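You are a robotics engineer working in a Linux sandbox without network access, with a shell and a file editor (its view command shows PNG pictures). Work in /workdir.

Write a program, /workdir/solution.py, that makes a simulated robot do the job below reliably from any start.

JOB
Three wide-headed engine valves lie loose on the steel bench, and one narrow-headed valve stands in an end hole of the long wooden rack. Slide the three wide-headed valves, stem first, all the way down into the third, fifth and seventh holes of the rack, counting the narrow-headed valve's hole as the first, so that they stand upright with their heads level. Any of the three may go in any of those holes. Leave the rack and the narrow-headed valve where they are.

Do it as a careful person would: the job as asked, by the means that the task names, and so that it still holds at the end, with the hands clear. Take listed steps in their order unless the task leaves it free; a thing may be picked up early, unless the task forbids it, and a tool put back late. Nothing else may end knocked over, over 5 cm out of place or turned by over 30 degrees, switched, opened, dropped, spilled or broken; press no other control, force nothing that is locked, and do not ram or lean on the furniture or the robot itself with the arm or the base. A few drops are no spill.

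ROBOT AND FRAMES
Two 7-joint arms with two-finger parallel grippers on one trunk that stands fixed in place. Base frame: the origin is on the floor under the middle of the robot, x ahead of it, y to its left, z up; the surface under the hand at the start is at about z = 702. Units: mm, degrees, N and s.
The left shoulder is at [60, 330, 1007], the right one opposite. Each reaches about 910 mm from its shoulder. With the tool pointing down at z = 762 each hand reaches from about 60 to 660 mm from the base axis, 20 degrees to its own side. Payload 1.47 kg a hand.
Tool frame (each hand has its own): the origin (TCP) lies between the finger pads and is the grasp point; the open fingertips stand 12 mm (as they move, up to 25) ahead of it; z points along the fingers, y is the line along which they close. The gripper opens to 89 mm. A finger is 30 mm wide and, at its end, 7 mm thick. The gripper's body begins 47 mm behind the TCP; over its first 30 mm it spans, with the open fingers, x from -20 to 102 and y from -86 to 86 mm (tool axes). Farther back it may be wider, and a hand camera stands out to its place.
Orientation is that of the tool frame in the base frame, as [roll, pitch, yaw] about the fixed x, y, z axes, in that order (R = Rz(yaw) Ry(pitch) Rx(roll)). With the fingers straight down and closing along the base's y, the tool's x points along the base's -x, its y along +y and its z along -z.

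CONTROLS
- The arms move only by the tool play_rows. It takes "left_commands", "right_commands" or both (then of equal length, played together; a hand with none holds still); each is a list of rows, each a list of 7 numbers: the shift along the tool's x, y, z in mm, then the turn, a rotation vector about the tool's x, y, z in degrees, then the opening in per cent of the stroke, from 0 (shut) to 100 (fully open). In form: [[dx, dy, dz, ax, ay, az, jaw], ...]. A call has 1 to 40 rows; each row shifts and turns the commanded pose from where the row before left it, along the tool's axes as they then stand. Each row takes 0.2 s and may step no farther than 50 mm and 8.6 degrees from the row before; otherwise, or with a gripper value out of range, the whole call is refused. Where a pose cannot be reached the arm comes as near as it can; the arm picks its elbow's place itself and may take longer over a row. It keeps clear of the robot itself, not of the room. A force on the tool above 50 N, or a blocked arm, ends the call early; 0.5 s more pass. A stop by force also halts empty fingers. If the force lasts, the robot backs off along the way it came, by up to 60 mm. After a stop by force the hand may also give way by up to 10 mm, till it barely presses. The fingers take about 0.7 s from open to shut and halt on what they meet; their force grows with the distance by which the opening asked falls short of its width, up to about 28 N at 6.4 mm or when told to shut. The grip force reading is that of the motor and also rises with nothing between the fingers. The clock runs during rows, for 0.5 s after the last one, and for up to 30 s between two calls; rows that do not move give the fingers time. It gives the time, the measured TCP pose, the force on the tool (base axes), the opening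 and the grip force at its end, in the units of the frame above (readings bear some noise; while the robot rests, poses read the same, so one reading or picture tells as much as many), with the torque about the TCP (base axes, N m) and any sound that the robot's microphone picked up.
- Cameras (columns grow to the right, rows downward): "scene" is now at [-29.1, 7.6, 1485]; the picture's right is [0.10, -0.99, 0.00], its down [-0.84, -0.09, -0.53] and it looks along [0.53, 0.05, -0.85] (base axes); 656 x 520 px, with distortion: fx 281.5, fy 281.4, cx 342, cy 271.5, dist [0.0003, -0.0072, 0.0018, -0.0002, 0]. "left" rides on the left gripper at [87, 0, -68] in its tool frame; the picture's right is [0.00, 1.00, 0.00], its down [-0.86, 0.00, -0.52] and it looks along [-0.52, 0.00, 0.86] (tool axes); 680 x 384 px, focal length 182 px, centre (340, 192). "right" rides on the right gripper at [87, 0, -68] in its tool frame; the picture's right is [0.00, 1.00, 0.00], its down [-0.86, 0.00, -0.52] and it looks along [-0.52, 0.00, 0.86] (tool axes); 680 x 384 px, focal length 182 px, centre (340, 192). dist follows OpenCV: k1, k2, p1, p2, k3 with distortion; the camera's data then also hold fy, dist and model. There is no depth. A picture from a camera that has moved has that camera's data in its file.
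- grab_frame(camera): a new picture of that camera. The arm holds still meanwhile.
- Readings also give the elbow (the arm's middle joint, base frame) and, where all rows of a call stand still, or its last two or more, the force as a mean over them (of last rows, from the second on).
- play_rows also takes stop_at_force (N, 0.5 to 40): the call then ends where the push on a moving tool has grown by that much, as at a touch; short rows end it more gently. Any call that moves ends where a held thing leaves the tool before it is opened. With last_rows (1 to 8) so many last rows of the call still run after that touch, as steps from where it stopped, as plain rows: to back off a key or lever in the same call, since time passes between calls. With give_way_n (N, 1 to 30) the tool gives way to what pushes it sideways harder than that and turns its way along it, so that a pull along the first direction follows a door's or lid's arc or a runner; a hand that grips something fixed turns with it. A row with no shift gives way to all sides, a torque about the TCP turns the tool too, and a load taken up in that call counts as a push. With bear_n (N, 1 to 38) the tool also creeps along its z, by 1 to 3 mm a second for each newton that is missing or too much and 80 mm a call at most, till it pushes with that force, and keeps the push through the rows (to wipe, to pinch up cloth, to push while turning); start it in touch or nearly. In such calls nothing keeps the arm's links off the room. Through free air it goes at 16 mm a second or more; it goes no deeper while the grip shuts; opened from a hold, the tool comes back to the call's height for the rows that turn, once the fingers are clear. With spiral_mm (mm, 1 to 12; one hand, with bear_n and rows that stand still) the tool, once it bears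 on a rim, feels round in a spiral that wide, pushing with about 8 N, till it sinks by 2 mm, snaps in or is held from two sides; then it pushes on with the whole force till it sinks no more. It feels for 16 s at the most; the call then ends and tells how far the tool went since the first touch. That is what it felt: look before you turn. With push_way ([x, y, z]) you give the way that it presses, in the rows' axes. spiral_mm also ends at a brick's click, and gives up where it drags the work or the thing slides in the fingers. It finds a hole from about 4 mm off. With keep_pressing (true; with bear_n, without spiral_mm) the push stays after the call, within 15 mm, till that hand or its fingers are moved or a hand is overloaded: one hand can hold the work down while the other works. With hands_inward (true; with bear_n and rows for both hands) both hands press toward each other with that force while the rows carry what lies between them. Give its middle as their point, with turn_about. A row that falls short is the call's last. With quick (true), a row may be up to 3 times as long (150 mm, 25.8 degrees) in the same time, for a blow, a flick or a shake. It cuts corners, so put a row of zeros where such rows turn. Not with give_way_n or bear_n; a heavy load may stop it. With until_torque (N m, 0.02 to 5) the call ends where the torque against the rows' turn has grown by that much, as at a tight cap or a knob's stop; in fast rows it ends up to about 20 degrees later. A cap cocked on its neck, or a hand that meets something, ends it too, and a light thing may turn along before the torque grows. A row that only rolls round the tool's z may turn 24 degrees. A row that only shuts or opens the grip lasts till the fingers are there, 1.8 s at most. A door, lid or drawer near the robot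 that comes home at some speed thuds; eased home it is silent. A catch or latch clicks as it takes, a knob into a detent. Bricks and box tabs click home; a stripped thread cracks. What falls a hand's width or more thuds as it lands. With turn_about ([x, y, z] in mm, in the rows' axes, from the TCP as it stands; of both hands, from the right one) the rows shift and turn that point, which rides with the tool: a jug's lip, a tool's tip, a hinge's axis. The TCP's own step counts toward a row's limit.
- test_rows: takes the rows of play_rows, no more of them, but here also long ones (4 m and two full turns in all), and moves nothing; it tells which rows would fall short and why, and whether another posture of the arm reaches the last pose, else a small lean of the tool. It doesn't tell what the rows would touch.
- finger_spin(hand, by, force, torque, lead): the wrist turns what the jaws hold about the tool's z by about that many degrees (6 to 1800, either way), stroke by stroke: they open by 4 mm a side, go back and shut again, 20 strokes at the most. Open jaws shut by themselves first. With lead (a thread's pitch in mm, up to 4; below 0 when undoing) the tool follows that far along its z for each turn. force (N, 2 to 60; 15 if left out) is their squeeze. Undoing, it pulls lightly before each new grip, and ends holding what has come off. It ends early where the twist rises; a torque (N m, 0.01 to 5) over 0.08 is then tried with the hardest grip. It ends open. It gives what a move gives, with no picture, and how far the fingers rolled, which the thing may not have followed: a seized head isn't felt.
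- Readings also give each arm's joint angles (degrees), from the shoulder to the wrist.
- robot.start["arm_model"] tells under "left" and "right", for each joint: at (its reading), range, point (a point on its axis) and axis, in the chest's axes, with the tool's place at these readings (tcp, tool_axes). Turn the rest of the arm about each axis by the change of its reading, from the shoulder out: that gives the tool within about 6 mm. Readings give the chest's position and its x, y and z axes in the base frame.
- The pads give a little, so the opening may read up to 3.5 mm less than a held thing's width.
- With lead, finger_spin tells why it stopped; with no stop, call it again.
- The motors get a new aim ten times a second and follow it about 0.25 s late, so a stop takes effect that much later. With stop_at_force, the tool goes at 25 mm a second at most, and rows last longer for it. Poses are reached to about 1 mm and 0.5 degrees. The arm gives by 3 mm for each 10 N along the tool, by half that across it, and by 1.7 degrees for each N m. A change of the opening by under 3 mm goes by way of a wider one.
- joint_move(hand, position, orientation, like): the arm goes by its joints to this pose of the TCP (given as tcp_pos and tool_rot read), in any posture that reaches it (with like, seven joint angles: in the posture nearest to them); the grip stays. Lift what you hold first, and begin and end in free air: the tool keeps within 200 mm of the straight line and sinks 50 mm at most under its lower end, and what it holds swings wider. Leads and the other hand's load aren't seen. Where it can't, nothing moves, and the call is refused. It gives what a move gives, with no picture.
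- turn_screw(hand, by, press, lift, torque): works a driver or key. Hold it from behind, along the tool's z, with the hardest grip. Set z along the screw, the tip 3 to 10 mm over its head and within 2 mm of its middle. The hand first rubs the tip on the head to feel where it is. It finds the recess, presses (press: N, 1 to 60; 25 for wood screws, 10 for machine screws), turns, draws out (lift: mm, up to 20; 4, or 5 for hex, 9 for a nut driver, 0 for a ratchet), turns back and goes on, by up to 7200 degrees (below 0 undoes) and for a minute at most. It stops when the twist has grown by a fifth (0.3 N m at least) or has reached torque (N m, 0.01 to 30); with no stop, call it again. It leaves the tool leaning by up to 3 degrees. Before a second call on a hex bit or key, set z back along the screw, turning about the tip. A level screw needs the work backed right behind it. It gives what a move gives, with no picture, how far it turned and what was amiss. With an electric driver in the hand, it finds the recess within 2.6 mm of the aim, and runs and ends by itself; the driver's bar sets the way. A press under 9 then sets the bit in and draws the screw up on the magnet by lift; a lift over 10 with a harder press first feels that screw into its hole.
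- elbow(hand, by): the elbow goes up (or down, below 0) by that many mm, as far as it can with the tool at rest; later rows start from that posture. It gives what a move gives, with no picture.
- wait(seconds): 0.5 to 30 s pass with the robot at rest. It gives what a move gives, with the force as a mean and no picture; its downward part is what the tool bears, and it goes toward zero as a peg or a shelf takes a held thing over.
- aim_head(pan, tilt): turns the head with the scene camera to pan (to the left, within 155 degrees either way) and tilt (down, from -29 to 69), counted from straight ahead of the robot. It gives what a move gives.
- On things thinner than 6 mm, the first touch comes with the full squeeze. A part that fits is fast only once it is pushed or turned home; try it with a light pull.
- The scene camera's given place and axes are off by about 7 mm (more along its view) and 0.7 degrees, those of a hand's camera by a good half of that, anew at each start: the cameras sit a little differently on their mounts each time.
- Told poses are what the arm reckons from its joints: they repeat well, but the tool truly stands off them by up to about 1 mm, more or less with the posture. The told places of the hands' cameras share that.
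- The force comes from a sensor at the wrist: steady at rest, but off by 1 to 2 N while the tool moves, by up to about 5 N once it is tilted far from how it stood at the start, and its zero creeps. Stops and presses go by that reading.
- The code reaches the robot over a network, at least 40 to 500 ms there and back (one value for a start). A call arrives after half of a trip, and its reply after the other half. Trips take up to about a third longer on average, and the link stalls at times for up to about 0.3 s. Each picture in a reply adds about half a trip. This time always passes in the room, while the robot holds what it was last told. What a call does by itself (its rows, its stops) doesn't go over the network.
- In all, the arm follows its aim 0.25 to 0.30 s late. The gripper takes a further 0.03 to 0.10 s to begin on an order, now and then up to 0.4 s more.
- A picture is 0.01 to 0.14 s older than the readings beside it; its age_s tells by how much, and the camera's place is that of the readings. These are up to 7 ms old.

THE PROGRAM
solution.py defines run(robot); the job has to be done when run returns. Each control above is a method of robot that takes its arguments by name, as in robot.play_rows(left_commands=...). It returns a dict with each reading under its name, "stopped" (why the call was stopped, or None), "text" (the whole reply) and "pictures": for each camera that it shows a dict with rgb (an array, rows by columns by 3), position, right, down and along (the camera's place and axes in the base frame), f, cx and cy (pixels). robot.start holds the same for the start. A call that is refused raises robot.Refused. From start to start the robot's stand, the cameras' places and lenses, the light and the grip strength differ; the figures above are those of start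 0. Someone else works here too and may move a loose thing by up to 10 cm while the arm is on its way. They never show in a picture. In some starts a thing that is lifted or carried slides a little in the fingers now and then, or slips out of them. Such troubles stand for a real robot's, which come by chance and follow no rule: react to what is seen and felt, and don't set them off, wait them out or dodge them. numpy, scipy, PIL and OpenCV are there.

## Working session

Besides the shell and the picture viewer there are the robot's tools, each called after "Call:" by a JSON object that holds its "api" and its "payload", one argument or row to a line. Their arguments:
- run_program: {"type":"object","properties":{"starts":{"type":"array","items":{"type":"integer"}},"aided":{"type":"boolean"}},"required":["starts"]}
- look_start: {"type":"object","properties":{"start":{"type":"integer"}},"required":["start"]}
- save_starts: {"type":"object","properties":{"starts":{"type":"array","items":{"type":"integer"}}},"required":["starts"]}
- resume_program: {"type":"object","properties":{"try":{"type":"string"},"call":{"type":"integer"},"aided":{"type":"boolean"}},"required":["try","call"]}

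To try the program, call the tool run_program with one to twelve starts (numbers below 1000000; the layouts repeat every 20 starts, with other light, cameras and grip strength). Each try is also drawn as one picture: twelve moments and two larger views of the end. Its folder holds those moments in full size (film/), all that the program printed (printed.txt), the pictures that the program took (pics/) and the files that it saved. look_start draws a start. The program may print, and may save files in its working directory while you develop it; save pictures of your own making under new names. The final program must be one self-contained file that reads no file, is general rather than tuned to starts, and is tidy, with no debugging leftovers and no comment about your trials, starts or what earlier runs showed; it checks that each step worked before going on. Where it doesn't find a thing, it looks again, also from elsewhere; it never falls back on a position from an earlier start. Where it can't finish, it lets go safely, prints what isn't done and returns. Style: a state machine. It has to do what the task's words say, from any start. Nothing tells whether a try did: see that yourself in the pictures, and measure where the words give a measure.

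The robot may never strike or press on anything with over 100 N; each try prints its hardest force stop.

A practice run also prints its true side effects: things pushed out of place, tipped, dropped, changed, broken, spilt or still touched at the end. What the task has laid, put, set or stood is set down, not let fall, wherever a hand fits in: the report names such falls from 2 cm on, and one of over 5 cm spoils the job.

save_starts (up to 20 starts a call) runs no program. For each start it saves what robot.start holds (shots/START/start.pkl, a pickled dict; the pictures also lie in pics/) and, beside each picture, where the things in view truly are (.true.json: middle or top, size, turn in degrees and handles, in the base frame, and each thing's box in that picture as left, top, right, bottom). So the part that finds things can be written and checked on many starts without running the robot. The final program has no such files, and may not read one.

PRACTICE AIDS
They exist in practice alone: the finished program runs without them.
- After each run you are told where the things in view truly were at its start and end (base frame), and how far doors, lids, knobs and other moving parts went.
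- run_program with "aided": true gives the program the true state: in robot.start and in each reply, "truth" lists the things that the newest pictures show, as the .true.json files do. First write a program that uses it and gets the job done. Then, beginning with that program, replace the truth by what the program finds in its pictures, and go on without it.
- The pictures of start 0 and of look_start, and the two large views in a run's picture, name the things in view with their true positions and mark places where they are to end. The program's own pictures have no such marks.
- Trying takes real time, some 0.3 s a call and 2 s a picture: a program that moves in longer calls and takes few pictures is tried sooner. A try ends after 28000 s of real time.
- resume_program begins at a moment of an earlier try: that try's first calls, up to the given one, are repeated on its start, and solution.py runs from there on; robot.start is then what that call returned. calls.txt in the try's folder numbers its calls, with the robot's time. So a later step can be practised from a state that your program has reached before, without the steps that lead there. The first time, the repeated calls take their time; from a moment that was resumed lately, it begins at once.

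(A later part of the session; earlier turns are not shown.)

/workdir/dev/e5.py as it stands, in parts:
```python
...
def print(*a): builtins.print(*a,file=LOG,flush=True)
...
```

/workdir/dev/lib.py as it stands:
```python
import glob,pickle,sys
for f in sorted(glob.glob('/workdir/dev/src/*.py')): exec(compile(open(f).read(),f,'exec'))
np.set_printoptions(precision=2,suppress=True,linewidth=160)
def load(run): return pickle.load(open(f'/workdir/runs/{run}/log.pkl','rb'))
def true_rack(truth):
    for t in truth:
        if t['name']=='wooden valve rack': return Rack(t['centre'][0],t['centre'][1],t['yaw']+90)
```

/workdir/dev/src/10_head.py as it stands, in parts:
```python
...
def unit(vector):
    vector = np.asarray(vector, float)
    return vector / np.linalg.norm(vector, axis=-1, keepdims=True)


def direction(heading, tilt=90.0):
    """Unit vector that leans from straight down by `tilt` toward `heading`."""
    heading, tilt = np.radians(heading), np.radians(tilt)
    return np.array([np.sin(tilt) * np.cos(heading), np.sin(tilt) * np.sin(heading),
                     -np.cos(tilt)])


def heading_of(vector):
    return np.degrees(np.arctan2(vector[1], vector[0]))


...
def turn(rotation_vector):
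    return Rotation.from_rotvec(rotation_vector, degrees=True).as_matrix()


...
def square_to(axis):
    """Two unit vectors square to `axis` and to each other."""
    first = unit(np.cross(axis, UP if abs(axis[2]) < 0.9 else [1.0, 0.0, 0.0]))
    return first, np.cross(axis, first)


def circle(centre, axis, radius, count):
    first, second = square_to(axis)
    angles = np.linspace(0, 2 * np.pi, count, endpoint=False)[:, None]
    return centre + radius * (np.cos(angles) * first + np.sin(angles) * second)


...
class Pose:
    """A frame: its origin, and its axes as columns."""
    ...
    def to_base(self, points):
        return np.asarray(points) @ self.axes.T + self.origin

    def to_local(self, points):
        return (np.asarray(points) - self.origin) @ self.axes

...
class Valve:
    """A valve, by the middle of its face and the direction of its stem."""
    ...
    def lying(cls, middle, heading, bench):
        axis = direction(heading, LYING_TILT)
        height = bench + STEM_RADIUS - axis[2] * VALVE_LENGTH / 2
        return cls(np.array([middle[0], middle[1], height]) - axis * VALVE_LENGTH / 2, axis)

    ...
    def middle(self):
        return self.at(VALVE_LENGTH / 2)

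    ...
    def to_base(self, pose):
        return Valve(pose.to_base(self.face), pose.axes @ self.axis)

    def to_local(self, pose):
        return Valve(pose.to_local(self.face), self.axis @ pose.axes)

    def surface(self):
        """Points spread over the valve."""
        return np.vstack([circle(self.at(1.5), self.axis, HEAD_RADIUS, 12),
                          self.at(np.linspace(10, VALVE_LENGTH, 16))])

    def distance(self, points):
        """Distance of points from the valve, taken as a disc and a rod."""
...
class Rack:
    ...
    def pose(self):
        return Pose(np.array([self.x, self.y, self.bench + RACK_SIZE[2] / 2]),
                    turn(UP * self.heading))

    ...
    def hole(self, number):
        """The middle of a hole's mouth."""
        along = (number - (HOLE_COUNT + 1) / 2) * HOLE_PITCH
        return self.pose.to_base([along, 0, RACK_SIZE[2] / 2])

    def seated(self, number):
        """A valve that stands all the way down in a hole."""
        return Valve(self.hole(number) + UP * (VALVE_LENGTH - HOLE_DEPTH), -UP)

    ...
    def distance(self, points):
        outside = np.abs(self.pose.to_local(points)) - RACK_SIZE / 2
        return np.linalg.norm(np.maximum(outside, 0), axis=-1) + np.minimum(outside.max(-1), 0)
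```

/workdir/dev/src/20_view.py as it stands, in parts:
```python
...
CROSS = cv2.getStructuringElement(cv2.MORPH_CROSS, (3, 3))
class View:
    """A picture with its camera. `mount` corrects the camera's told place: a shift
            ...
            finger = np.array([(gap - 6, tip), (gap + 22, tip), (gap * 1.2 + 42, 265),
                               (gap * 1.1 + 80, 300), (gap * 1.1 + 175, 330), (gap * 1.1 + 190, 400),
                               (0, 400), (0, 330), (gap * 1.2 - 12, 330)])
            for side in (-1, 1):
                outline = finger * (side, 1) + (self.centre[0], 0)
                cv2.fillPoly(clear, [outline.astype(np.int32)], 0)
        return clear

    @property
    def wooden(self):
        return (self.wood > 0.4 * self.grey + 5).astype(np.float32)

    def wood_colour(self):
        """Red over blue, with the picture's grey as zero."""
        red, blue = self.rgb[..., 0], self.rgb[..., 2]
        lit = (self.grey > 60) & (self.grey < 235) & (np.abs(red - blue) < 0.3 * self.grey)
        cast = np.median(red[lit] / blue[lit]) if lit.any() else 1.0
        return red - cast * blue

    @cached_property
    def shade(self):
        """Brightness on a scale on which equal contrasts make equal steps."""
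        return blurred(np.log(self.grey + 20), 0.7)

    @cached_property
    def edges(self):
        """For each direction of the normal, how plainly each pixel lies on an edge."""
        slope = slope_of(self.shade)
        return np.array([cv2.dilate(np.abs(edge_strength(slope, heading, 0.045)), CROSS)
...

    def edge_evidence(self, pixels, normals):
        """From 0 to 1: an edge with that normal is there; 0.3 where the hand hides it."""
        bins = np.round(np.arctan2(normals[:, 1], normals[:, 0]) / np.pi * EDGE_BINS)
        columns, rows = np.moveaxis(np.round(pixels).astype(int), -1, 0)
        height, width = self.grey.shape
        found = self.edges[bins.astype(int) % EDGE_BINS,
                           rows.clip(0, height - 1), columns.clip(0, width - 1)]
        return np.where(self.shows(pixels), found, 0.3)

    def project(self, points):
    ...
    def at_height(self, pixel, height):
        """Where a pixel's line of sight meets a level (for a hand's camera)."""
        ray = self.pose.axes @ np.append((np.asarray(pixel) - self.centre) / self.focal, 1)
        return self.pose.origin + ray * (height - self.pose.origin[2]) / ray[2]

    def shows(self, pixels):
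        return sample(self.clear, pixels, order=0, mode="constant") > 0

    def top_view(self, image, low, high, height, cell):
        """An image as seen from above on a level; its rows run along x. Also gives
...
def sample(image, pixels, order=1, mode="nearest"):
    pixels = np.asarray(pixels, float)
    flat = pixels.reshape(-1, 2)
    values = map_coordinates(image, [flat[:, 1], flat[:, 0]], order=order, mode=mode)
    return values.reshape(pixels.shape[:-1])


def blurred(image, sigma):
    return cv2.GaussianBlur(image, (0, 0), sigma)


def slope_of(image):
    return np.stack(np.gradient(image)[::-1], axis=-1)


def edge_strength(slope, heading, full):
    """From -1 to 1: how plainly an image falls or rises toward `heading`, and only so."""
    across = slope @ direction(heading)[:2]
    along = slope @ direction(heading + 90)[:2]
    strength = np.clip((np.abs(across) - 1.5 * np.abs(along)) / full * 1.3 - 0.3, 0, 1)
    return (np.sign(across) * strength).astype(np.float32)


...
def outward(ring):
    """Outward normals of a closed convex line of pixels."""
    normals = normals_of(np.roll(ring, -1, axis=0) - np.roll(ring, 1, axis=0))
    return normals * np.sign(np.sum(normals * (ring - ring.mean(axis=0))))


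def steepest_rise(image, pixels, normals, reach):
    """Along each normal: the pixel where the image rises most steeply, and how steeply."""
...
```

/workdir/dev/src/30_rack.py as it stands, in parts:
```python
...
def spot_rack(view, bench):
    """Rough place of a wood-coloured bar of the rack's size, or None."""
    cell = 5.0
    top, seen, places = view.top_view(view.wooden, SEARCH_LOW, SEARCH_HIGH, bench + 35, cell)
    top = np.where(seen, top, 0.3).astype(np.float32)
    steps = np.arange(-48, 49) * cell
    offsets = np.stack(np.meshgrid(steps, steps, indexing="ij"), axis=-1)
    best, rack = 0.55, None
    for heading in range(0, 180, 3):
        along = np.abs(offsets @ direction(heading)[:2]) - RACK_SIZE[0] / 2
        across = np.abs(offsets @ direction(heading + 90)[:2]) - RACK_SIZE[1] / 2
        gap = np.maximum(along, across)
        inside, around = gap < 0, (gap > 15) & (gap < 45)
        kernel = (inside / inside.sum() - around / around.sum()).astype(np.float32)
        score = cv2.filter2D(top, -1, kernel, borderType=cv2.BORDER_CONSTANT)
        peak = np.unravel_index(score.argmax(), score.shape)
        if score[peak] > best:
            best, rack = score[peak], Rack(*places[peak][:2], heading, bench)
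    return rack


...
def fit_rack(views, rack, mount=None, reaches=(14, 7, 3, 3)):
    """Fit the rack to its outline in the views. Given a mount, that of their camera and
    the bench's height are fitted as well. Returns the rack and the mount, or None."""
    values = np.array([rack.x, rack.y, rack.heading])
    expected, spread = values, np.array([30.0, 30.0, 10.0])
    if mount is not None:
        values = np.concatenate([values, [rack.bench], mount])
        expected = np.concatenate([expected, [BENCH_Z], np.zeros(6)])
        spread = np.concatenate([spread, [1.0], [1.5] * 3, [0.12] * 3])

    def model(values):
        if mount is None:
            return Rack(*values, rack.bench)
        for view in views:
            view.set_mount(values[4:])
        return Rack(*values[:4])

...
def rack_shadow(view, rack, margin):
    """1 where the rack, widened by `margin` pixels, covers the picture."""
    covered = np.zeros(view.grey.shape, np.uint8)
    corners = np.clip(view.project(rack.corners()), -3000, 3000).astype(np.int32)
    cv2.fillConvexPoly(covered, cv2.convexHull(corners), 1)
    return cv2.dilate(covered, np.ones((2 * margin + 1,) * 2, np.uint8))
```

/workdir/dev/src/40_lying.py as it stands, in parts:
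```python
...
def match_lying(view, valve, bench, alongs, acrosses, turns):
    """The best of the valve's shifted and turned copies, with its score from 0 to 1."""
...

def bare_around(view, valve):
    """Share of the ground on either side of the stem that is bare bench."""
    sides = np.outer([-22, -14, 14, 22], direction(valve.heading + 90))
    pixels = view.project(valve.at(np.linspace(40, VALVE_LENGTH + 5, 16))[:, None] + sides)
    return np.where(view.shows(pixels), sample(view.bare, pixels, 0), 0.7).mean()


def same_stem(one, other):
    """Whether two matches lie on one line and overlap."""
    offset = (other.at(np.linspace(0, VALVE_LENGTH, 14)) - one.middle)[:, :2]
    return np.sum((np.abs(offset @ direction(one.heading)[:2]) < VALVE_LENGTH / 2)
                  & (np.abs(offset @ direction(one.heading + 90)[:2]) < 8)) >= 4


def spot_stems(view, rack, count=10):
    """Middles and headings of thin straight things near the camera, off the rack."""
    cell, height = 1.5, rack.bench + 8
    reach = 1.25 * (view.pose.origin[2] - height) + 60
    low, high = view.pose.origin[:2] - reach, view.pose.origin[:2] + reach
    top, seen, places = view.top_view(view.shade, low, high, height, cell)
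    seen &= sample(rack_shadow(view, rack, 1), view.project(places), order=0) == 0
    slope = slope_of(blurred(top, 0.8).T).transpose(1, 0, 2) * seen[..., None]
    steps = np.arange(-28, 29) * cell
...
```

```bash
cd /workdir/dev; python3 - <<'E'
p='src/40_lying.py'; s=open(p).read()
a=s.index('def bare_around'); b=s.index('def same_stem')
s=s[:a]+'''def bare_around(view, valve, on_rack):
    """Share of the ground on either side of the stem that is bare bench."""
    sides = np.outer([-22, -14, 14, 22], direction(valve.heading + 90))
    pixels = view.project(valve.at(np.linspace(40, VALVE_LENGTH + 5, 16))[:, None] + sides)
    in_sight = view.shows(pixels) & (sample(on_rack, pixels, 0) == 0)
    return np.where(in_sight, sample(view.bare, pixels, 0), 0.7).mean()


'''+s[b:]
a=s.index('def spot_stems')
s=s[:a]+'''def spot_stems(view, bench, on_rack):
    """Middles and headings of thin straight things on the bench near the camera."""
    cell, height = 1.5, bench + 8
    reach = view.pose.origin[2] - height + 70
    low, high = view.pose.origin[:2] - reach, view.pose.origin[:2] + reach
    top, seen, places = view.top_view(view.shade, low, high, height, cell)
    pixels = view.project(places)
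    seen &= sample(on_rack, pixels, 0) == 0
    slope = slope_of(blurred(top, 0.8))[..., ::-1] * seen[..., None]
    offsets = square_grid(28, cell)
    headings = np.arange(0, 180, 4)
    scores = []
    for heading in headings:
        bar = ((np.abs(offsets @ direction(heading)[:2]) < 40)
               & (np.abs(offsets @ direction(heading + 90)[:2]) < 6)).astype(np.float32)
        strength = edge_strength(slope, heading + 90, 0.05)
        rising, falling = (cv2.filter2D(np.maximum(sign * strength, 0), -1, bar / bar.sum())
                           for sign in (-1, 1))
        scores.append(np.minimum(rising, falling))
    bare = cv2.blur(np.where(seen, sample(view.bare, pixels, 0), 0.7), (41, 41))
    best, scores = np.argmax(scores, axis=0), np.max(scores, axis=0) * bare ** 2
    stems = []
    while len(stems) < 10 and scores.max() > 0.03:
        peak = np.unravel_index(scores.argmax(), scores.shape)
        heading = headings[best[peak]]
        stems.append((places[peak], heading))
        offset = places - places[peak]
        scores[(np.abs(offset @ direction(heading)) < 70)
               & (np.abs(offset @ direction(heading + 90)) < 12)] = 0
    return stems


def find_lying(view, rack):
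    """The valves that lie on the bench in a hand's picture, the plainest first."""
    on_rack = rack_shadow(view, rack, 1)
    matches = []
    for (place, heading), sign in product(spot_stems(view, rack.bench, on_rack), (-1, 1)):
        way = sign * direction(heading)
        thick, thin = (view.at_height(view.project(place + step * way), rack.bench + height)
                       for step, height in ((-40, 15), (40, 5)))
        valve = Valve.lying((thick + thin) / 2 - 15 * way, heading_of(thin - thick), rack.bench)
        _, valve = match_lying(view, valve, rack.bench, np.arange(-45, 46, 2.0),
                               np.arange(-4, 5, 2.0), np.arange(-6, 7, 2.0))
        score, valve = match_lying(view, valve, rack.bench, np.arange(-5, 6, 1.0),
                                   np.arange(-3, 3.1, 0.75), np.arange(-3, 3.1, 1.0))
        score -= 0.4 * (1 - bare_around(view, valve, on_rack))
        if score > 0.76 and rack.distance(valve.surface()).min() > -8:
            matches.append((score, valve))
    valves = []
    for _, valve in sorted(matches, key=lambda match: -match[0]):
        if not any(same_stem(other, valve) for other in valves):
            valves.append(valve)
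    return valves
'''
open(p,'w').write(s)
p='src/20_view.py'; s=open(p).read()
s=s.replace('''def slope_of(''','''def square_grid(count, cell):
    """Offsets of the cells of a square that reaches `count` cells from its middle."""
    steps = np.arange(-count, count + 1) * cell
    return np.stack(np.meshgrid(steps, steps, indexing="ij"), axis=-1)


def slope_of(''')
s=s.replace('''    @property
    def wooden''','''    @cached_property
    def wooden''')
open(p,'w').write(s)
p='src/30_rack.py'; s=open(p).read()
s=s.replace('''    steps = np.arange(-48, 49) * cell
    offsets = np.stack(np.meshgrid(steps, steps, indexing="ij"), axis=-1)
''','''    offsets = square_grid(48, cell)
''')
s=s.replace("[1.0], [1.5] * 3, [0.12] * 3","[1.0], [2.5] * 3, [0.2] * 3")
open(p,'w').write(s)
E
cat > src/50_upright.py <<'E'


# ---------------------------------------------------------------- finding upright valves

GLINT_AT = 126.5  # The groove near the tip catches the light this far from the face.


def grid_of(*ranges):
    return np.array(list(product(*ranges)))


def match_face(view, valve, shifts):
    """The shifted copy of a valve whose dark face fits best, with its score from 0 to 1."""
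    ring = circle(valve.face, valve.axis, FACE_RADIUS, 40)
    normals = outward(view.project(ring))
    pixels = view.project(ring + shifts[:, None])
    rise = sample(view.shade, pixels + 1.5 * normals) - sample(view.shade, pixels - 1.5 * normals)
    scores = np.clip(rise / 0.25, -0.3, 1).mean(axis=1) + 0.05 * rise.mean(axis=1)
    return scores.max(), Valve(valve.face + shifts[scores.argmax()], valve.axis)


def find_glint(view, valve):
    """The pixel of the small bright spot near a held valve's tip, or None."""
    spots = blurred(view.grey, 0.8) - cv2.morphologyEx(blurred(view.grey, 0.8), cv2.MORPH_OPEN,
                                                       np.ones((7, 7), np.uint8))
    window = np.round(view.project(valve.at(GLINT_AT))) + grid_of(range(-6, 7), range(-28, 19))
    brightness = sample(spots, window, 0)
    if brightness.max() < 0.25 * np.median(view.grey):
        return None
    near = np.linalg.norm(window - window[brightness.argmax()], axis=1) < 3.5
    weight = np.maximum(brightness - 0.4 * brightness.max(), 0) * near
    return weight @ window / weight.sum()


def fit_valve(view, valve, end_misses):
    """Fit a valve to the edge of its face and to what `end_misses` knows of its other end.
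    None if the picture doesn't bear it out."""
    first, second = square_to(valve.axis)
    spokes = circle(np.zeros(3), valve.axis, FACE_RADIUS, 48)

    def model(values):
        return Valve(valve.face + values[:3],
                     unit(valve.axis + (values[3] * first + values[4] * second) / VALVE_LENGTH))

    def ring(values):
        fitted = model(values)
        square = unit(spokes - np.outer(spokes @ fitted.axis, fitted.axis))
        return view.project(fitted.face + FACE_RADIUS * square)

    def costs(values, found, normals, weights):
        miss = np.sum((ring(values) - found) * normals, axis=1)
        robust = np.sign(miss) * 0.5 * np.sqrt(np.log1p((miss / 0.5) ** 2))
        return np.concatenate([robust * weights, end_misses(model(values))])

    values = np.zeros(5)
    for reach in (4, 2.5, 2):
        normals = outward(ring(values))
        found, strength = steepest_rise(view.grey, ring(values), normals, reach)
        weights = np.sqrt(np.clip(strength / (0.1 * np.median(view.grey)) - 0.3, 0, 1))
        values = least_squares(costs, values, args=(found, normals, weights), diff_step=1e-4,
                               x_scale=1.0).x
    close = np.abs(np.sum((ring(values) - found) * normals, axis=1)) < 0.8
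    return model(values) if np.mean(close & (weights > 0.4)) > 0.5 else None


def find_held(view, tool, guess):
    """The upright valve between the fingers, which may have slid from `guess`, or None."""
    shifts = grid_of(np.arange(-22, 13, 1.5), np.arange(-3, 3.1, 1.0), np.arange(-12, 19, 1.5))
    swung = [Valve(guess.face, turn(tool.axes[:, 1] * angle) @ guess.axis)
             for angle in (-14, -7, 0, 7, 14)]
    score, valve = max((match_face(view, valve, shifts @ tool.axes.T) for valve in swung),
                       key=lambda match: match[0])
    glint = find_glint(view, valve) if score > 0.5 else None
    if glint is None:
        return None

    def glint_misses(valve):
        toward = view.pose.origin - valve.face
        toward = unit(toward - (toward @ valve.axis) * valve.axis)
        return 4 * (view.project(valve.at(GLINT_AT) + STEM_RADIUS * toward) - glint)

    return fit_valve(view, valve, glint_misses)


def find_hole(view, guess):
    """The dark mouth of the hole nearest to `guess`, seen from above, or None."""
    shifts = grid_of(np.arange(-14, 14.1, 0.5), np.arange(-14, 14.1, 0.5), [0])
    away = unit((guess - view.pose.origin) * (1, 1, 0))
    spokes = circle(np.zeros(3), UP, 1.0, 24)
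    spokes = spokes[spokes @ away < 0.75]  # The held valve hides the far side.
    red = np.log(blurred(view.rgb[..., 0], 0.6) + 15)
    core, rim = (sample(red, view.project(guess + shifts[:, None] + radius * spokes))
                 for radius in (2.5, 6.5))
    contrast = np.percentile(rim, 20, axis=1) - core.mean(axis=1)
    if contrast.max() < 0.5:
        return None
    centre = guess + shifts[contrast.argmax()]
    for _ in range(2):
        pixels = view.project(centre + 4.5 * spokes)
        found, _ = steepest_rise(view.rgb[..., 0], pixels, unit(pixels - view.project(centre)), 2.5)
        radii = [np.linalg.norm(view.at_height(pixel, guess[2]) - centre) for pixel in found]
        terms = np.column_stack([spokes[:, :2], np.ones(len(spokes))])
        centre = centre + np.append(np.linalg.lstsq(terms, radii, rcond=None)[0][:2], 0)
    return centre
E
cat > t_held.py <<'E'
exec(open('/workdir/dev/lib.py').read())
import time
ims=[]
for run in ['007_start0','007_start4','007_start7']:
    L=load(run); tr=[true_rack(e['reply']['truth']) for e in L]; tr=[t for t in tr if t][0]
    V=[View(e['pic'],opening=e['state']['left_opening']) for e in L if e['tag'] in('high','pre','turned','up')]
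    rk,mount=fit_rack(V,tr,np.zeros(6)); print(run,mount,rk)
    for i,e in enumerate(L):
        if e['tag'] not in('turned','up','above') or e['state']['left_opening']<4: continue
        v=View(e['pic'],mount,e['state']['left_opening'])
        tool=Pose(np.array(e['state']['left_tcp_pos']),Rotation.from_euler('xyz',e['state']['left_tool_rot'],degrees=True).as_matrix())
        a=np.array([-np.sin(np.radians(86)),0,np.cos(np.radians(86))])
        g=Valve(np.array([0,0,11.])-36*a,a).to_base(tool); t=time.time()
        h=find_held(v,tool,g)
        T=min([np.array(t['centre']) for t in e['reply']['truth'] if t['name']=='inlet valve'],key=lambda c:np.linalg.norm(c-tool.origin))
        if h is None: print(i,e['tag'],None); continue
        l=h.to_local(tool)
        s=f"{i} {e['tag']:6} face {l.face} tip {l.tip} err {h.middle-T} tilt {h.tilt:.1f} {time.time()-t:.1f}s"
        im=cv2.resize(e['pic']['rgb'][...,::-1],None,fx=4,fy=4,interpolation=cv2.INTER_CUBIC).copy()
        P=[circle(h.face,h.axis,FACE_RADIUS,24),circle(h.tip,h.axis,3.5,12)]
        if e['tag']=='above':
            hs=min([rk.hole(n) for n in range(1,9)],key=lambda c:np.linalg.norm(c-h.tip)); ho=find_hole(v,hs)
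            s+=f' hole {None if ho is None else ho-hs}'
            if ho is not None: P.append(circle(ho,UP,4.5,12))
        for p in v.project(np.vstack(P)): cv2.circle(im,tuple(np.round(p*4+1.5).astype(int)),1,(0,255,0),-1)
        if e['tag']!='turned' and len(ims)<8 and (run!='007_start0' or i<10) and(run!='007_start4' or i<20): ims.append(im[165*4:345*4,295*4:390*4])
        print(s)
cv2.imwrite('/tmp/m.png',np.vstack([np.hstack(ims[:4]),np.hstack(ims[4:])]))
E
python3 t_held.py
```

```text
007_start0 [-1.2  -3.47  0.22 -0.43  0.05 -0.17] Rack(x=np.float64(481.0358747989554), y=np.float64(-52.265729244130746), heading=np.float64(270.0634426358136), bench=np.float64(700.6763939993884))
4 turned face [33.57  0.19 11.21] tip [-96.72  -5.16  23.79] err [ 4.24  0.98 -1.38] tilt 2.6 0.2s
5 up     face [34.65  0.21 10.38] tip [-96.06   0.78  19.08] err [ 0.7  -0.47 -1.01] tilt 0.4 0.2s
6 above  face [34.8   0.29 10.11] tip [-95.91   0.81  18.76] err [ 0.49 -0.88 -0.81] tilt 0.3 0.2s hole [-1.35 -0.1   0.  ]
20 turned face [30.19  1.76 16.94] tip [-99.52   5.87  34.76] err [10.11 -6.6  -5.5 ] tilt 4.0 0.2s
21 up     face [32.4   0.33 14.01] tip [-98.02  -4.66  25.25] err [ 5.46  1.08 -3.22] tilt 2.6 0.2s
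22 above  face [34.48  0.04 11.92] tip [-96.31   0.55  19.2 ] err [ 0.66 -0.82 -1.35] tilt 0.7 0.2s hole [-1.41 -0.09  0.  ]
007_start4 [-1.05  1.41  0.38 -0.03  0.01  0.12] Rack(x=np.float64(530.130924882566), y=np.float64(47.59843054054135), heading=np.float64(269.9119933957214), bench=np.float64(701.954316839807))
4 turned face [36.07  0.25 10.09] tip [-94.68   1.16  18.22] err [-0.6 -1.   1.3] tilt 1.5 0.2s
5 up     face [36.08  0.35 10.52] tip [-94.67   1.52  18.52] err [-0.15 -1.08  1.76] tilt 0.5 0.2s
6 above  face [35.68  0.75 10.2 ] tip [-95.08   1.87  18.17] err [-0.23 -0.94  1.11] tilt 0.7 0.2s hole [-1.36  0.09  0.  ]
15 turned face [28.08  0.89 16.75] tip [-101.63   -4.41   34.33] err [ 8.36  0.52 -2.62] tilt 4.5 0.1s
16 up     face [28.74  0.33 15.87] tip [-101.18   -5.22   31.78] err [ 6.51  1.3  -1.93] tilt 3.8 0.1s
17 above  face [31.    0.48 12.67] tip [-99.64   1.64  22.34] err [-0.46 -0.83  0.81] tilt 0.4 0.1s hole [-1.75 -0.05  0.  ]
26 turned face [35.    0.76  9.5 ] tip [-95.77   1.46  17.22] err [-0.49 -1.21  0.42] tilt 0.9 0.1s
27 up     face [35.03  0.71  9.74] tip [-95.73   1.57  17.56] err [-0.41 -0.42  0.49] tilt 0.5 0.1s
28 above  face [35.07  0.27  9.62] tip [-95.69   1.02  17.46] err [ 0.1  -0.13  0.54] tilt 0.5 0.1s hole [-1.35  0.33  0.  ]
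007_start7 [ 1.2   0.9   0.74 -0.17 -0.13  0.21] Rack(x=np.float64(529.9596766508697), y=np.float64(49.26665318978334), heading=np.float64(269.7653105310747), bench=np.float64(699.6699530672813))
4 turned face [30.49  0.71 17.05] tip [-100.45    0.89   20.93] err [ 0.14 -0.53 -0.16] tilt 2.8 0.1s
5 up     face [30.73  0.49 16.89] tip [-100.21    0.92   20.97] err [-0.82 -0.64  0.17] tilt 2.4 0.1s
6 above  face [30.89  0.53 16.73] tip [-100.05    1.05   20.77] err [-0.27 -0.79 -0.06] tilt 2.4 0.1s hole [-0.95 -0.83  0.  ]
20 turned face [35.13  0.91 15.18] tip [-94.96   5.82  29.77] err [ 3.05 -4.58 -1.56] tilt 3.0 0.1s
21 up     face [36.04  0.78 14.41] tip [-94.78   1.05  21.25] err [-1.25 -1.05 -1.8 ] tilt 1.2 0.1s
22 above  face [35.95 -0.15 14.21] tip [-94.88   0.17  20.93] err [-0.34 -1.46 -1.69] tilt 1.0 0.1s hole [-1.5  -1.61  0.  ]
```

View /tmp/m.png

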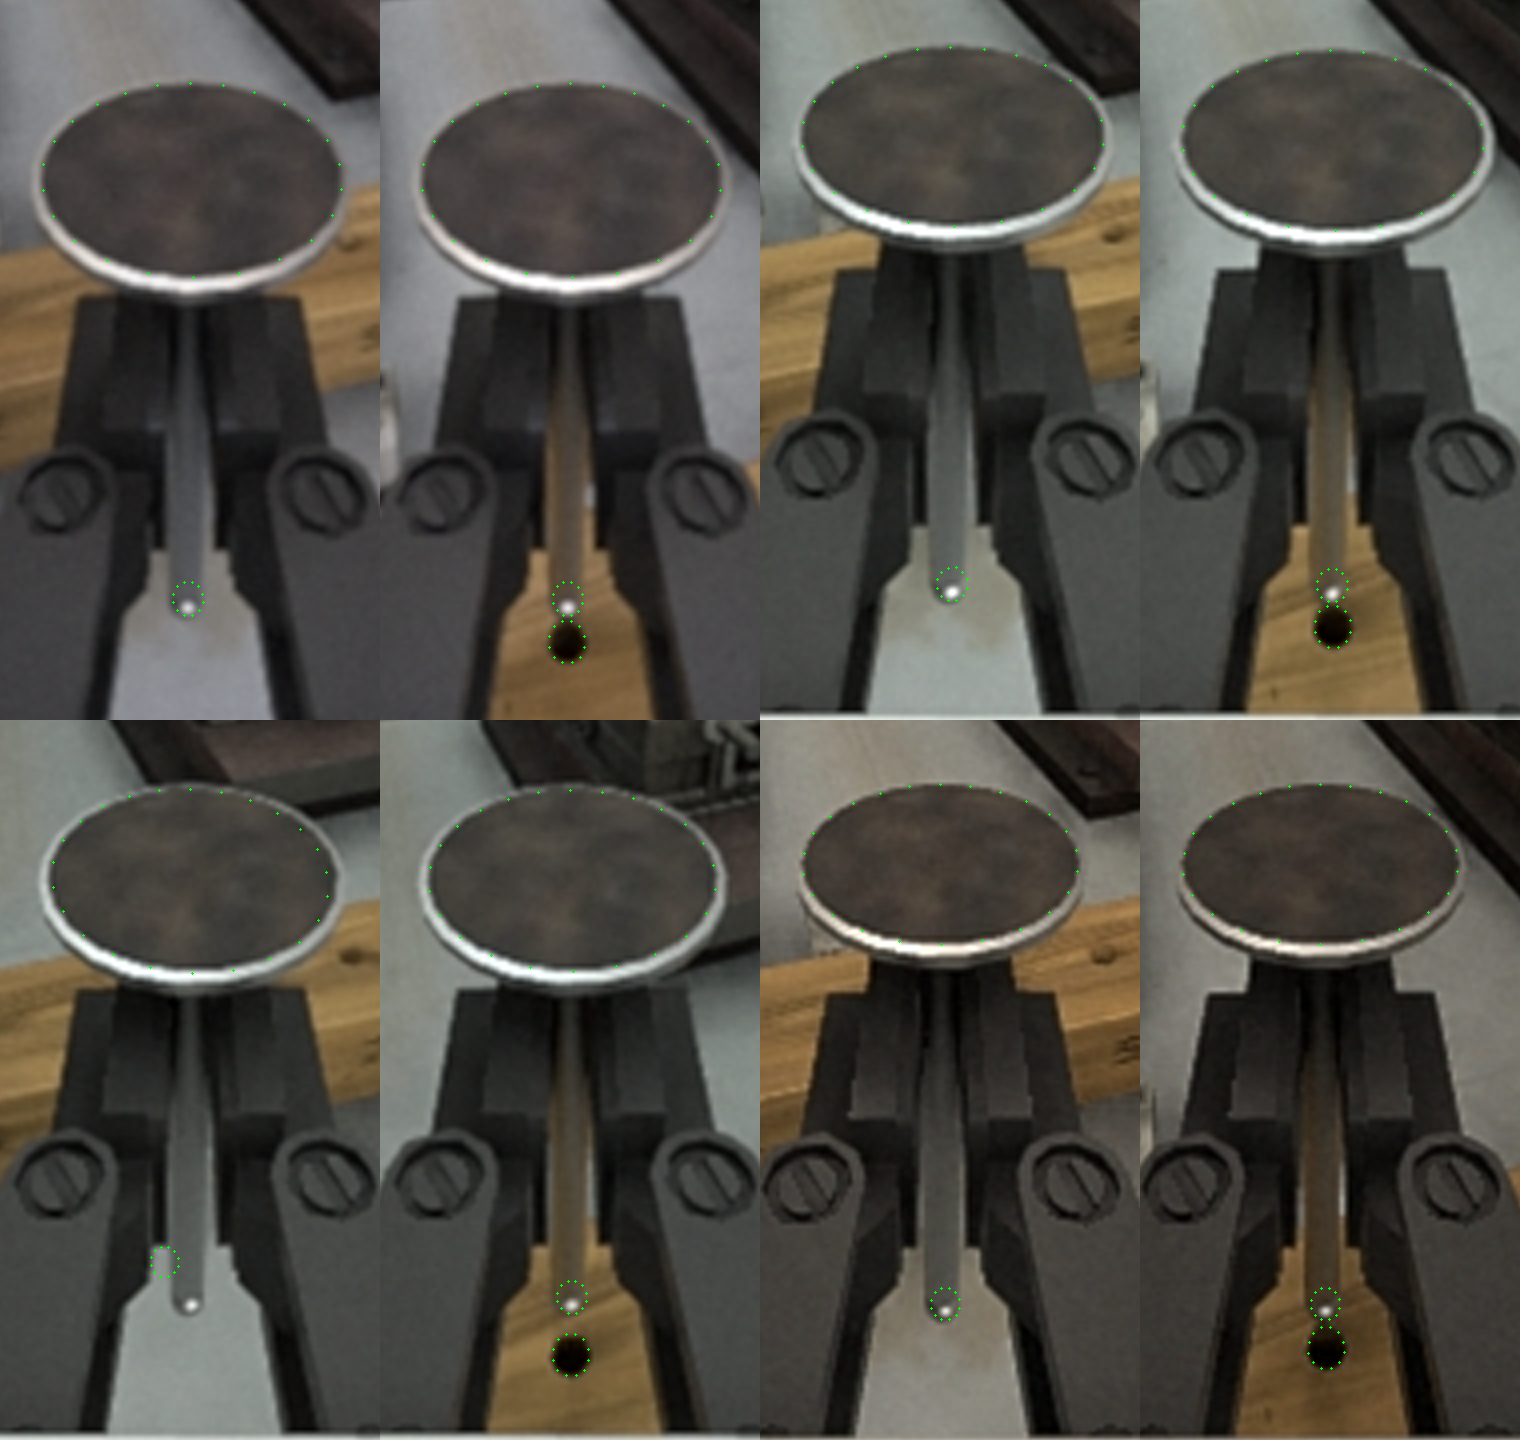

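```bash
cd /workdir/dev; python3 - <<'E'
p='src/50_upright.py'; s=open(p).read()
a=s.index('def find_glint'); b=s.index('def fit_valve')
s=s[:a]+'''def find_glint(view, valve):
    """The bright spot near a held valve's tip, moved onto the stem's middle line, or None."""
    window = np.round(view.project(valve.at(GLINT_AT))) + grid_of(range(-6, 7), range(-28, 19))
    around = np.array([(-2.5, 0), (2.5, 0), (-2, -2), (2, -2), (0, -3), (0, -6)])
    contrast = (sample(view.shade, window)
                - sample(view.shade, window[:, None] + around).max(axis=1))
    flanks = sample(view.shade, window[:, None] + [(-7, 0), (7, 0), (0, 5)]).min(axis=1)
    score = contrast + np.clip(flanks - sample(view.shade, window - (0, 5)), -1, 0.1)
    if score.max() < 0.1:
        return None
    spot = window[score.argmax()] + grid_of(range(-2, 3), range(-2, 2))
    brightness = sample(view.grey, spot)
    weight = np.maximum(brightness - (brightness.max() + brightness.min()) / 2, 0)
    glint = weight @ spot / weight.sum()
    stem = glint - np.outer(range(3, 9), (0, 1))
    sides = [steepest_rise(view.rgb[..., 0], stem + (4 * side, 0),
                           np.tile((side, 0), (len(stem), 1)), 2.5)[0] for side in (-1, 1)]
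    return np.array([np.median(sides[0][:, 0] + sides[1][:, 0]) / 2, glint[1]])


'''+s[b:]
s=s.replace("valve.at(GLINT_AT) + STEM_RADIUS * toward","valve.at(GLINT_AT) + GLINT_RADIUS * toward")
s=s.replace("GLINT_AT = 126.5  # The groove near the tip catches the light this far from the face.","GLINT_AT, GLINT_RADIUS = 126.5, 2.9  # Where the groove near the tip catches the light.")
s=s.replace(''', diff_step=1e-4,
                               x_scale=1.0).x''',').x')
open(p,'w').write(s)
E
python3 t_held.py | cut -c1-140
```

```text
007_start0 [-1.2  -3.47  0.22 -0.43  0.05 -0.17] Rack(x=np.float64(481.0358747989554), y=np.float64(-52.265729244130746), heading=np.float64
4 turned face [34.41  0.11  9.99] tip [-96.36  -0.05  17.81] err [ 0.15 -0.52 -0.52] tilt 0.5 0.2s
5 up     face [34.78  0.22 10.2 ] tip [-95.97   0.05  18.25] err [ 0.32  0.01 -0.85] tilt 0.7 0.2s
6 above  face [33.01  0.45 12.64] tip [-96.76  -5.95  29.34] err [ 7.56  0.66 -2.59] tilt 4.4 0.2s hole [-1.35 -0.1   0.  ]
20 turned face [35.08  0.61 10.61] tip [-95.72   0.21  17.86] err [ 0.17 -0.3  -0.3 ] tilt 1.1 0.2s
21 up     face [34.6   0.74 11.4 ] tip [-96.21   0.51  18.54] err [ 0.4  -0.49 -0.9 ] tilt 1.0 0.2s
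22 above  face [34.49  0.05 11.89] tip [-96.32  -0.28  18.99] err [ 0.66 -0.39 -1.35] tilt 0.6 0.2s hole [-1.41 -0.09  0.  ]
007_start4 [-1.05  1.41  0.38 -0.03  0.01  0.12] Rack(x=np.float64(530.130924882566), y=np.float64(47.59843054054135), heading=np.float64(26
4 turned face [36.18  0.26  9.92] tip [-94.6  -0.   17.6] err [-0.83 -0.34  1.42] tilt 1.5 0.2s
5 up     face [36.14  0.36 10.39] tip [-94.64   0.15  17.91] err [-0.32 -0.33  1.84] tilt 0.9 0.2s
6 above None
15 turned face [27.89  0.85 16.99] tip [-101.75   -5.3    34.83] err [ 8.82  0.88 -2.8 ] tilt 4.8 0.3s
16 up     face [27.29 -0.22 17.75] tip [-102.36   -6.21   35.55] err [ 9.34  1.35 -3.44] tilt 4.6 0.3s
17 above  face [31.07  0.48 12.56] tip [-99.61   0.46  21.76] err [-0.63 -0.17  0.89] tilt 0.1 0.2s hole [-1.75 -0.05  0.  ]
26 turned face [35.1   0.76  9.34] tip [-95.7    0.54  16.57] err [-0.75 -0.65  0.53] tilt 1.0 0.3s
27 up     face [35.13  0.72  9.58] tip [-95.67   0.51  16.92] err [-0.66  0.19  0.6 ] tilt 0.7 0.3s
28 above None
007_start7 [ 1.2   0.9   0.74 -0.17 -0.13  0.21] Rack(x=np.float64(529.9596766508697), y=np.float64(49.26665318978334), heading=np.float64(2
4 turned face [30.6   0.71 16.88] tip [-100.35    0.11   20.31] err [-0.14 -0.06 -0.02] tilt 3.0 0.2s
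5 up     face [30.83  0.49 16.73] tip [-100.11   -0.07   20.36] err [-1.05 -0.06  0.3 ] tilt 2.6 0.2s
6 above  face [30.99  0.53 16.58] tip [-99.96   0.19  20.17] err [-0.52 -0.28  0.06] tilt 2.6 0.2s hole [-0.95 -0.83  0.  ]
20 turned face [35.95  0.63 13.16] tip [-94.9   -0.03  19.37] err [-2.1  -0.02 -0.66] tilt 1.5 0.2s
21 up     face [36.13  0.79 14.23] tip [-94.71   0.25  20.51] err [-1.59 -0.56 -1.68] tilt 1.5 0.2s
22 above  face [36.02 -0.15 14.06] tip [-94.83  -0.63  20.3 ] err [-0.61 -0.97 -1.6 ] tilt 1.2 0.2s hole [-1.5  -1.61  0.  ]
```

```bash
cd /workdir/dev; python3 - <<'E'
p='src/50_upright.py'; s=open(p).read()
a=s.index('    window = np.round(view.project(valve.at(GLINT_AT)))'); b=s.index('    brightness = sample(view.grey, spot)')
s=s[:a]+'''    window = np.round(view.project(valve.at(GLINT_AT))) + grid_of(range(-2, 3), range(-28, 19))
    around = np.array([(-2.5, 0), (2.5, 0), (-2, -2), (2, -2), (0, -3), (0, -6)])
    contrast = sample(view.grey, window) - sample(view.grey, window[:, None] + around).max(axis=1)
    if contrast.max() < 0.12 * np.median(view.grey):
        return None
    spot = window[contrast.argmax()] + grid_of(range(-2, 3), range(-2, 2))
'''+s[b:]
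open(p,'w').write(s)
E
python3 t_held.py | cut -c1-140 | grep -v Rack
```

```text
4 turned face [34.41  0.11  9.99] tip [-96.36  -0.05  17.81] err [ 0.15 -0.52 -0.52] tilt 0.5 0.2s
5 up     face [34.78  0.22 10.2 ] tip [-95.97   0.05  18.25] err [ 0.32  0.01 -0.85] tilt 0.7 0.2s
6 above  face [34.89  0.3   9.97] tip [-95.86   0.03  18.06] err [ 0.19 -0.4  -0.71] tilt 0.6 0.2s hole [-1.35 -0.1   0.  ]
20 turned face [35.08  0.61 10.61] tip [-95.72   0.21  17.86] err [ 0.17 -0.3  -0.3 ] tilt 1.1 0.2s
21 up     face [34.6   0.74 11.4 ] tip [-96.21   0.51  18.54] err [ 0.4  -0.49 -0.9 ] tilt 1.0 0.2s
22 above  face [34.54  0.04 11.81] tip [-96.28  -0.27  18.59] err [ 0.43 -0.33 -1.29] tilt 0.7 0.2s hole [-1.41 -0.09  0.  ]
4 turned face [36.18  0.26  9.92] tip [-94.6  -0.   17.6] err [-0.83 -0.34  1.42] tilt 1.5 0.2s
5 up     face [36.14  0.36 10.39] tip [-94.64   0.15  17.91] err [-0.32 -0.33  1.84] tilt 0.9 0.2s
6 above  face [35.73  0.74 10.07] tip [-95.06   0.45  17.45] err [-0.45 -0.14  1.17] tilt 0.7 0.2s hole [-1.36  0.09  0.  ]
15 turned face [31.38  1.32 12.31] tip [-99.3    1.2   21.49] err [-0.57 -0.18  0.77] tilt 0.2 0.2s
16 up     face [31.    0.46 12.79] tip [-99.67   0.34  22.15] err [-0.21  0.13  0.4 ] tilt 0.1 0.1s
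17 above  face [31.07  0.48 12.56] tip [-99.61   0.46  21.76] err [-0.63 -0.17  0.89] tilt 0.1 0.2s hole [-1.75 -0.05  0.  ]
26 turned face [35.1   0.76  9.34] tip [-95.7    0.54  16.57] err [-0.75 -0.65  0.53] tilt 1.0 0.2s
27 up     face [35.13  0.72  9.58] tip [-95.67   0.51  16.92] err [-0.66  0.19  0.6 ] tilt 0.7 0.2s
28 above  face [35.18  0.27  9.44] tip [-95.62   0.03  16.73] err [-0.2   0.46  0.66] tilt 0.7 0.2s hole [-1.35  0.33  0.  ]
4 turned face [30.6   0.71 16.88] tip [-100.35    0.11   20.31] err [-0.14 -0.06 -0.02] tilt 3.0 0.2s
5 up     face [30.83  0.49 16.73] tip [-100.11   -0.07   20.36] err [-1.05 -0.06  0.3 ] tilt 2.6 0.2s
6 above  face [30.99  0.53 16.58] tip [-99.96   0.19  20.17] err [-0.52 -0.28  0.06] tilt 2.6 0.2s hole [-0.95 -0.83  0.  ]
20 turned face [35.95  0.63 13.16] tip [-94.9   -0.03  19.37] err [-2.1  -0.02 -0.66] tilt 1.5 0.2s
21 up     face [36.13  0.79 14.23] tip [-94.71   0.25  20.51] err [-1.59 -0.56 -1.68] tilt 1.5 0.2s
22 above  face [36.02 -0.15 14.06] tip [-94.83  -0.63  20.3 ] err [-0.61 -0.97 -1.6 ] tilt 1.2 0.2s hole [-1.5  -1.61  0.  ]
```

```bash
cd /workdir/dev; cat >> src/50_upright.py <<'E'


def face_over(view, rack, number, radius=FACE_RADIUS):
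    """From 0 to 1: a smooth dark disc is where the face of a valve seated in that hole
    would be. None if that place is out of sight."""
    face = rack.seated(number).face
    spokes = circle(np.zeros(3), UP, radius + 0.5, 32)
    if view.shows(view.project(face + 1.3 * spokes)).mean() < 0.9:
        return None
    faces = face + grid_of(np.arange(-9, 9.1, 1.0), np.arange(-9, 9.1, 1.0), [0])[:, None]
    rim = view.edge_evidence(view.project(faces + spokes), outward(view.project(face + spokes)))
    inside = view.project(faces + np.vstack([0.3 * spokes, 0.7 * spokes]))
    plain = sample(view.smooth & (view.bare == 0) & (view.wooden == 0), inside, 0)
    return np.max(rim.mean(axis=1) * plain.mean(axis=1))
E
python3 - <<'E'
p='src/20_view.py'; s=open(p).read()
a=s.index('    @cached_property\n    def bare'); b=s.index('    def edge_evidence')
s=s[:a]+'''    @cached_property
    def smooth(self):
        strong = np.linalg.norm(slope_of(self.shade), axis=-1) > 0.055
        return cv2.dilate(strong.astype(np.uint8), CROSS) == 0

    @cached_property
    def bare(self):
        """1 where the picture is smooth and about as bright as most of it: bare bench."""
        usual = np.median(self.shade[self.smooth & (self.clear > 0)])
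        return (self.smooth & (self.shade > usual - 0.4)).astype(np.float32)

'''+s[b:]
open(p,'w').write(s)
p='src/50_upright.py'; s=open(p).read()
s=s.replace("plain = sample(view.smooth & (view.bare == 0) & (view.wooden == 0), inside, 0)","plain = sample(view.smooth * (1 - view.wooden), inside, 0)")
open(p,'w').write(s)
E
cat > t_stand.py <<'E'
exec(open('/workdir/dev/lib.py').read())
for run in sys.argv[1:]:
    L=load(run); tr=[true_rack(e['reply']['truth']) for e in L]; tr=[t for t in tr if t][0]
    for i,e in enumerate(L):
        if e['cam']=='scene' or e['tag'] not in('high','end'): continue
        v=View(e['pic'],opening=e['state'][e['cam']+'_opening']); f=fit_rack([v],tr)
        if not f: print(run,i,'no rack'); continue
        rk=f[0]; T=[np.array(t['centre']) for t in e['reply']['truth'] if 'valve' in t['name'] and t.get('tilt',90)<8 and t['centre'][2]>770]
        s=''
        for n in (1,3,5,7,8):
            sc=face_over(v,rk,n,NARROW_FACE_RADIUS if n in(1,8) else FACE_RADIUS)
            s+=(' *' if any(np.linalg.norm(c[:2]-tr.hole(n)[:2])<8 for c in T) else '  ')+('----' if sc is None else f'{sc:.2f}')
        print(run,i,s)
E
python3 t_stand.py 007_start0 007_start4 007_start7 005_start1 005_start3 005_start6 005_start2 005_start5
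```

```text
007_start0 0  *0.78  0.10  ----  0.19  0.20
007_start0 11  *0.72 *----  ----  0.23  0.20
007_start0 16  *0.79 *0.75  ----  ----  ----
007_start0 27  *0.90 *----  ---- *0.86  0.14
007_start4 0  *0.83  0.19  ----  0.22  0.20
007_start4 11  *0.78 *----  ----  0.21  0.22
007_start4 22  *0.82 *0.72  ----  ----  ----
007_start4 33  *0.80 *0.89  ---- *----  0.12
007_start7 0  *0.80  0.20  ----  0.22  0.21
007_start7 11 no rack
007_start7 16  *0.69  0.41  ----  ----  ----
007_start7 27  *0.73  0.18  ----  0.26  0.05
005_start1 0  *0.89  0.31  0.37  0.13  ----
005_start1 13  *0.78 *0.90  0.19  0.34  0.21
005_start1 26  *---- *0.85 *0.93  0.35  0.22
005_start1 39  *0.74 *0.74 *0.86 *0.89  0.25
005_start3 0  *1.00  0.30  0.26  0.03  ----
005_start3 13  *0.79 *1.00  0.13  0.20  0.05
005_start3 26  *---- *0.86 *0.97  0.19  0.15
005_start3 39  *0.76 *1.00 *1.00 *1.00  0.04
005_start6 0 no rack
005_start6 13  *0.77 *0.93  0.16  0.21  0.07
005_start6 26  *---- *0.90 *1.00  0.22  0.17
005_start6 39  *0.82 *0.94 *0.98 *0.97  0.00
005_start2 0  *0.95  0.34  0.35  0.08  ----
005_start2 13 no rack
005_start2 19  *---- *0.80  0.23  0.24  0.16
005_start2 32  *0.56 *0.88  0.14 *0.98  0.13
005_start5 0  *0.98  0.43  0.30  0.03  ----
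005_start5 13  *0.82 *0.99  0.16  0.19  0.12
005_start5 26  *---- *0.88 *0.93  0.26  0.20
005_start5 39  *0.81 *0.91 *0.95 *0.97  0.10
```

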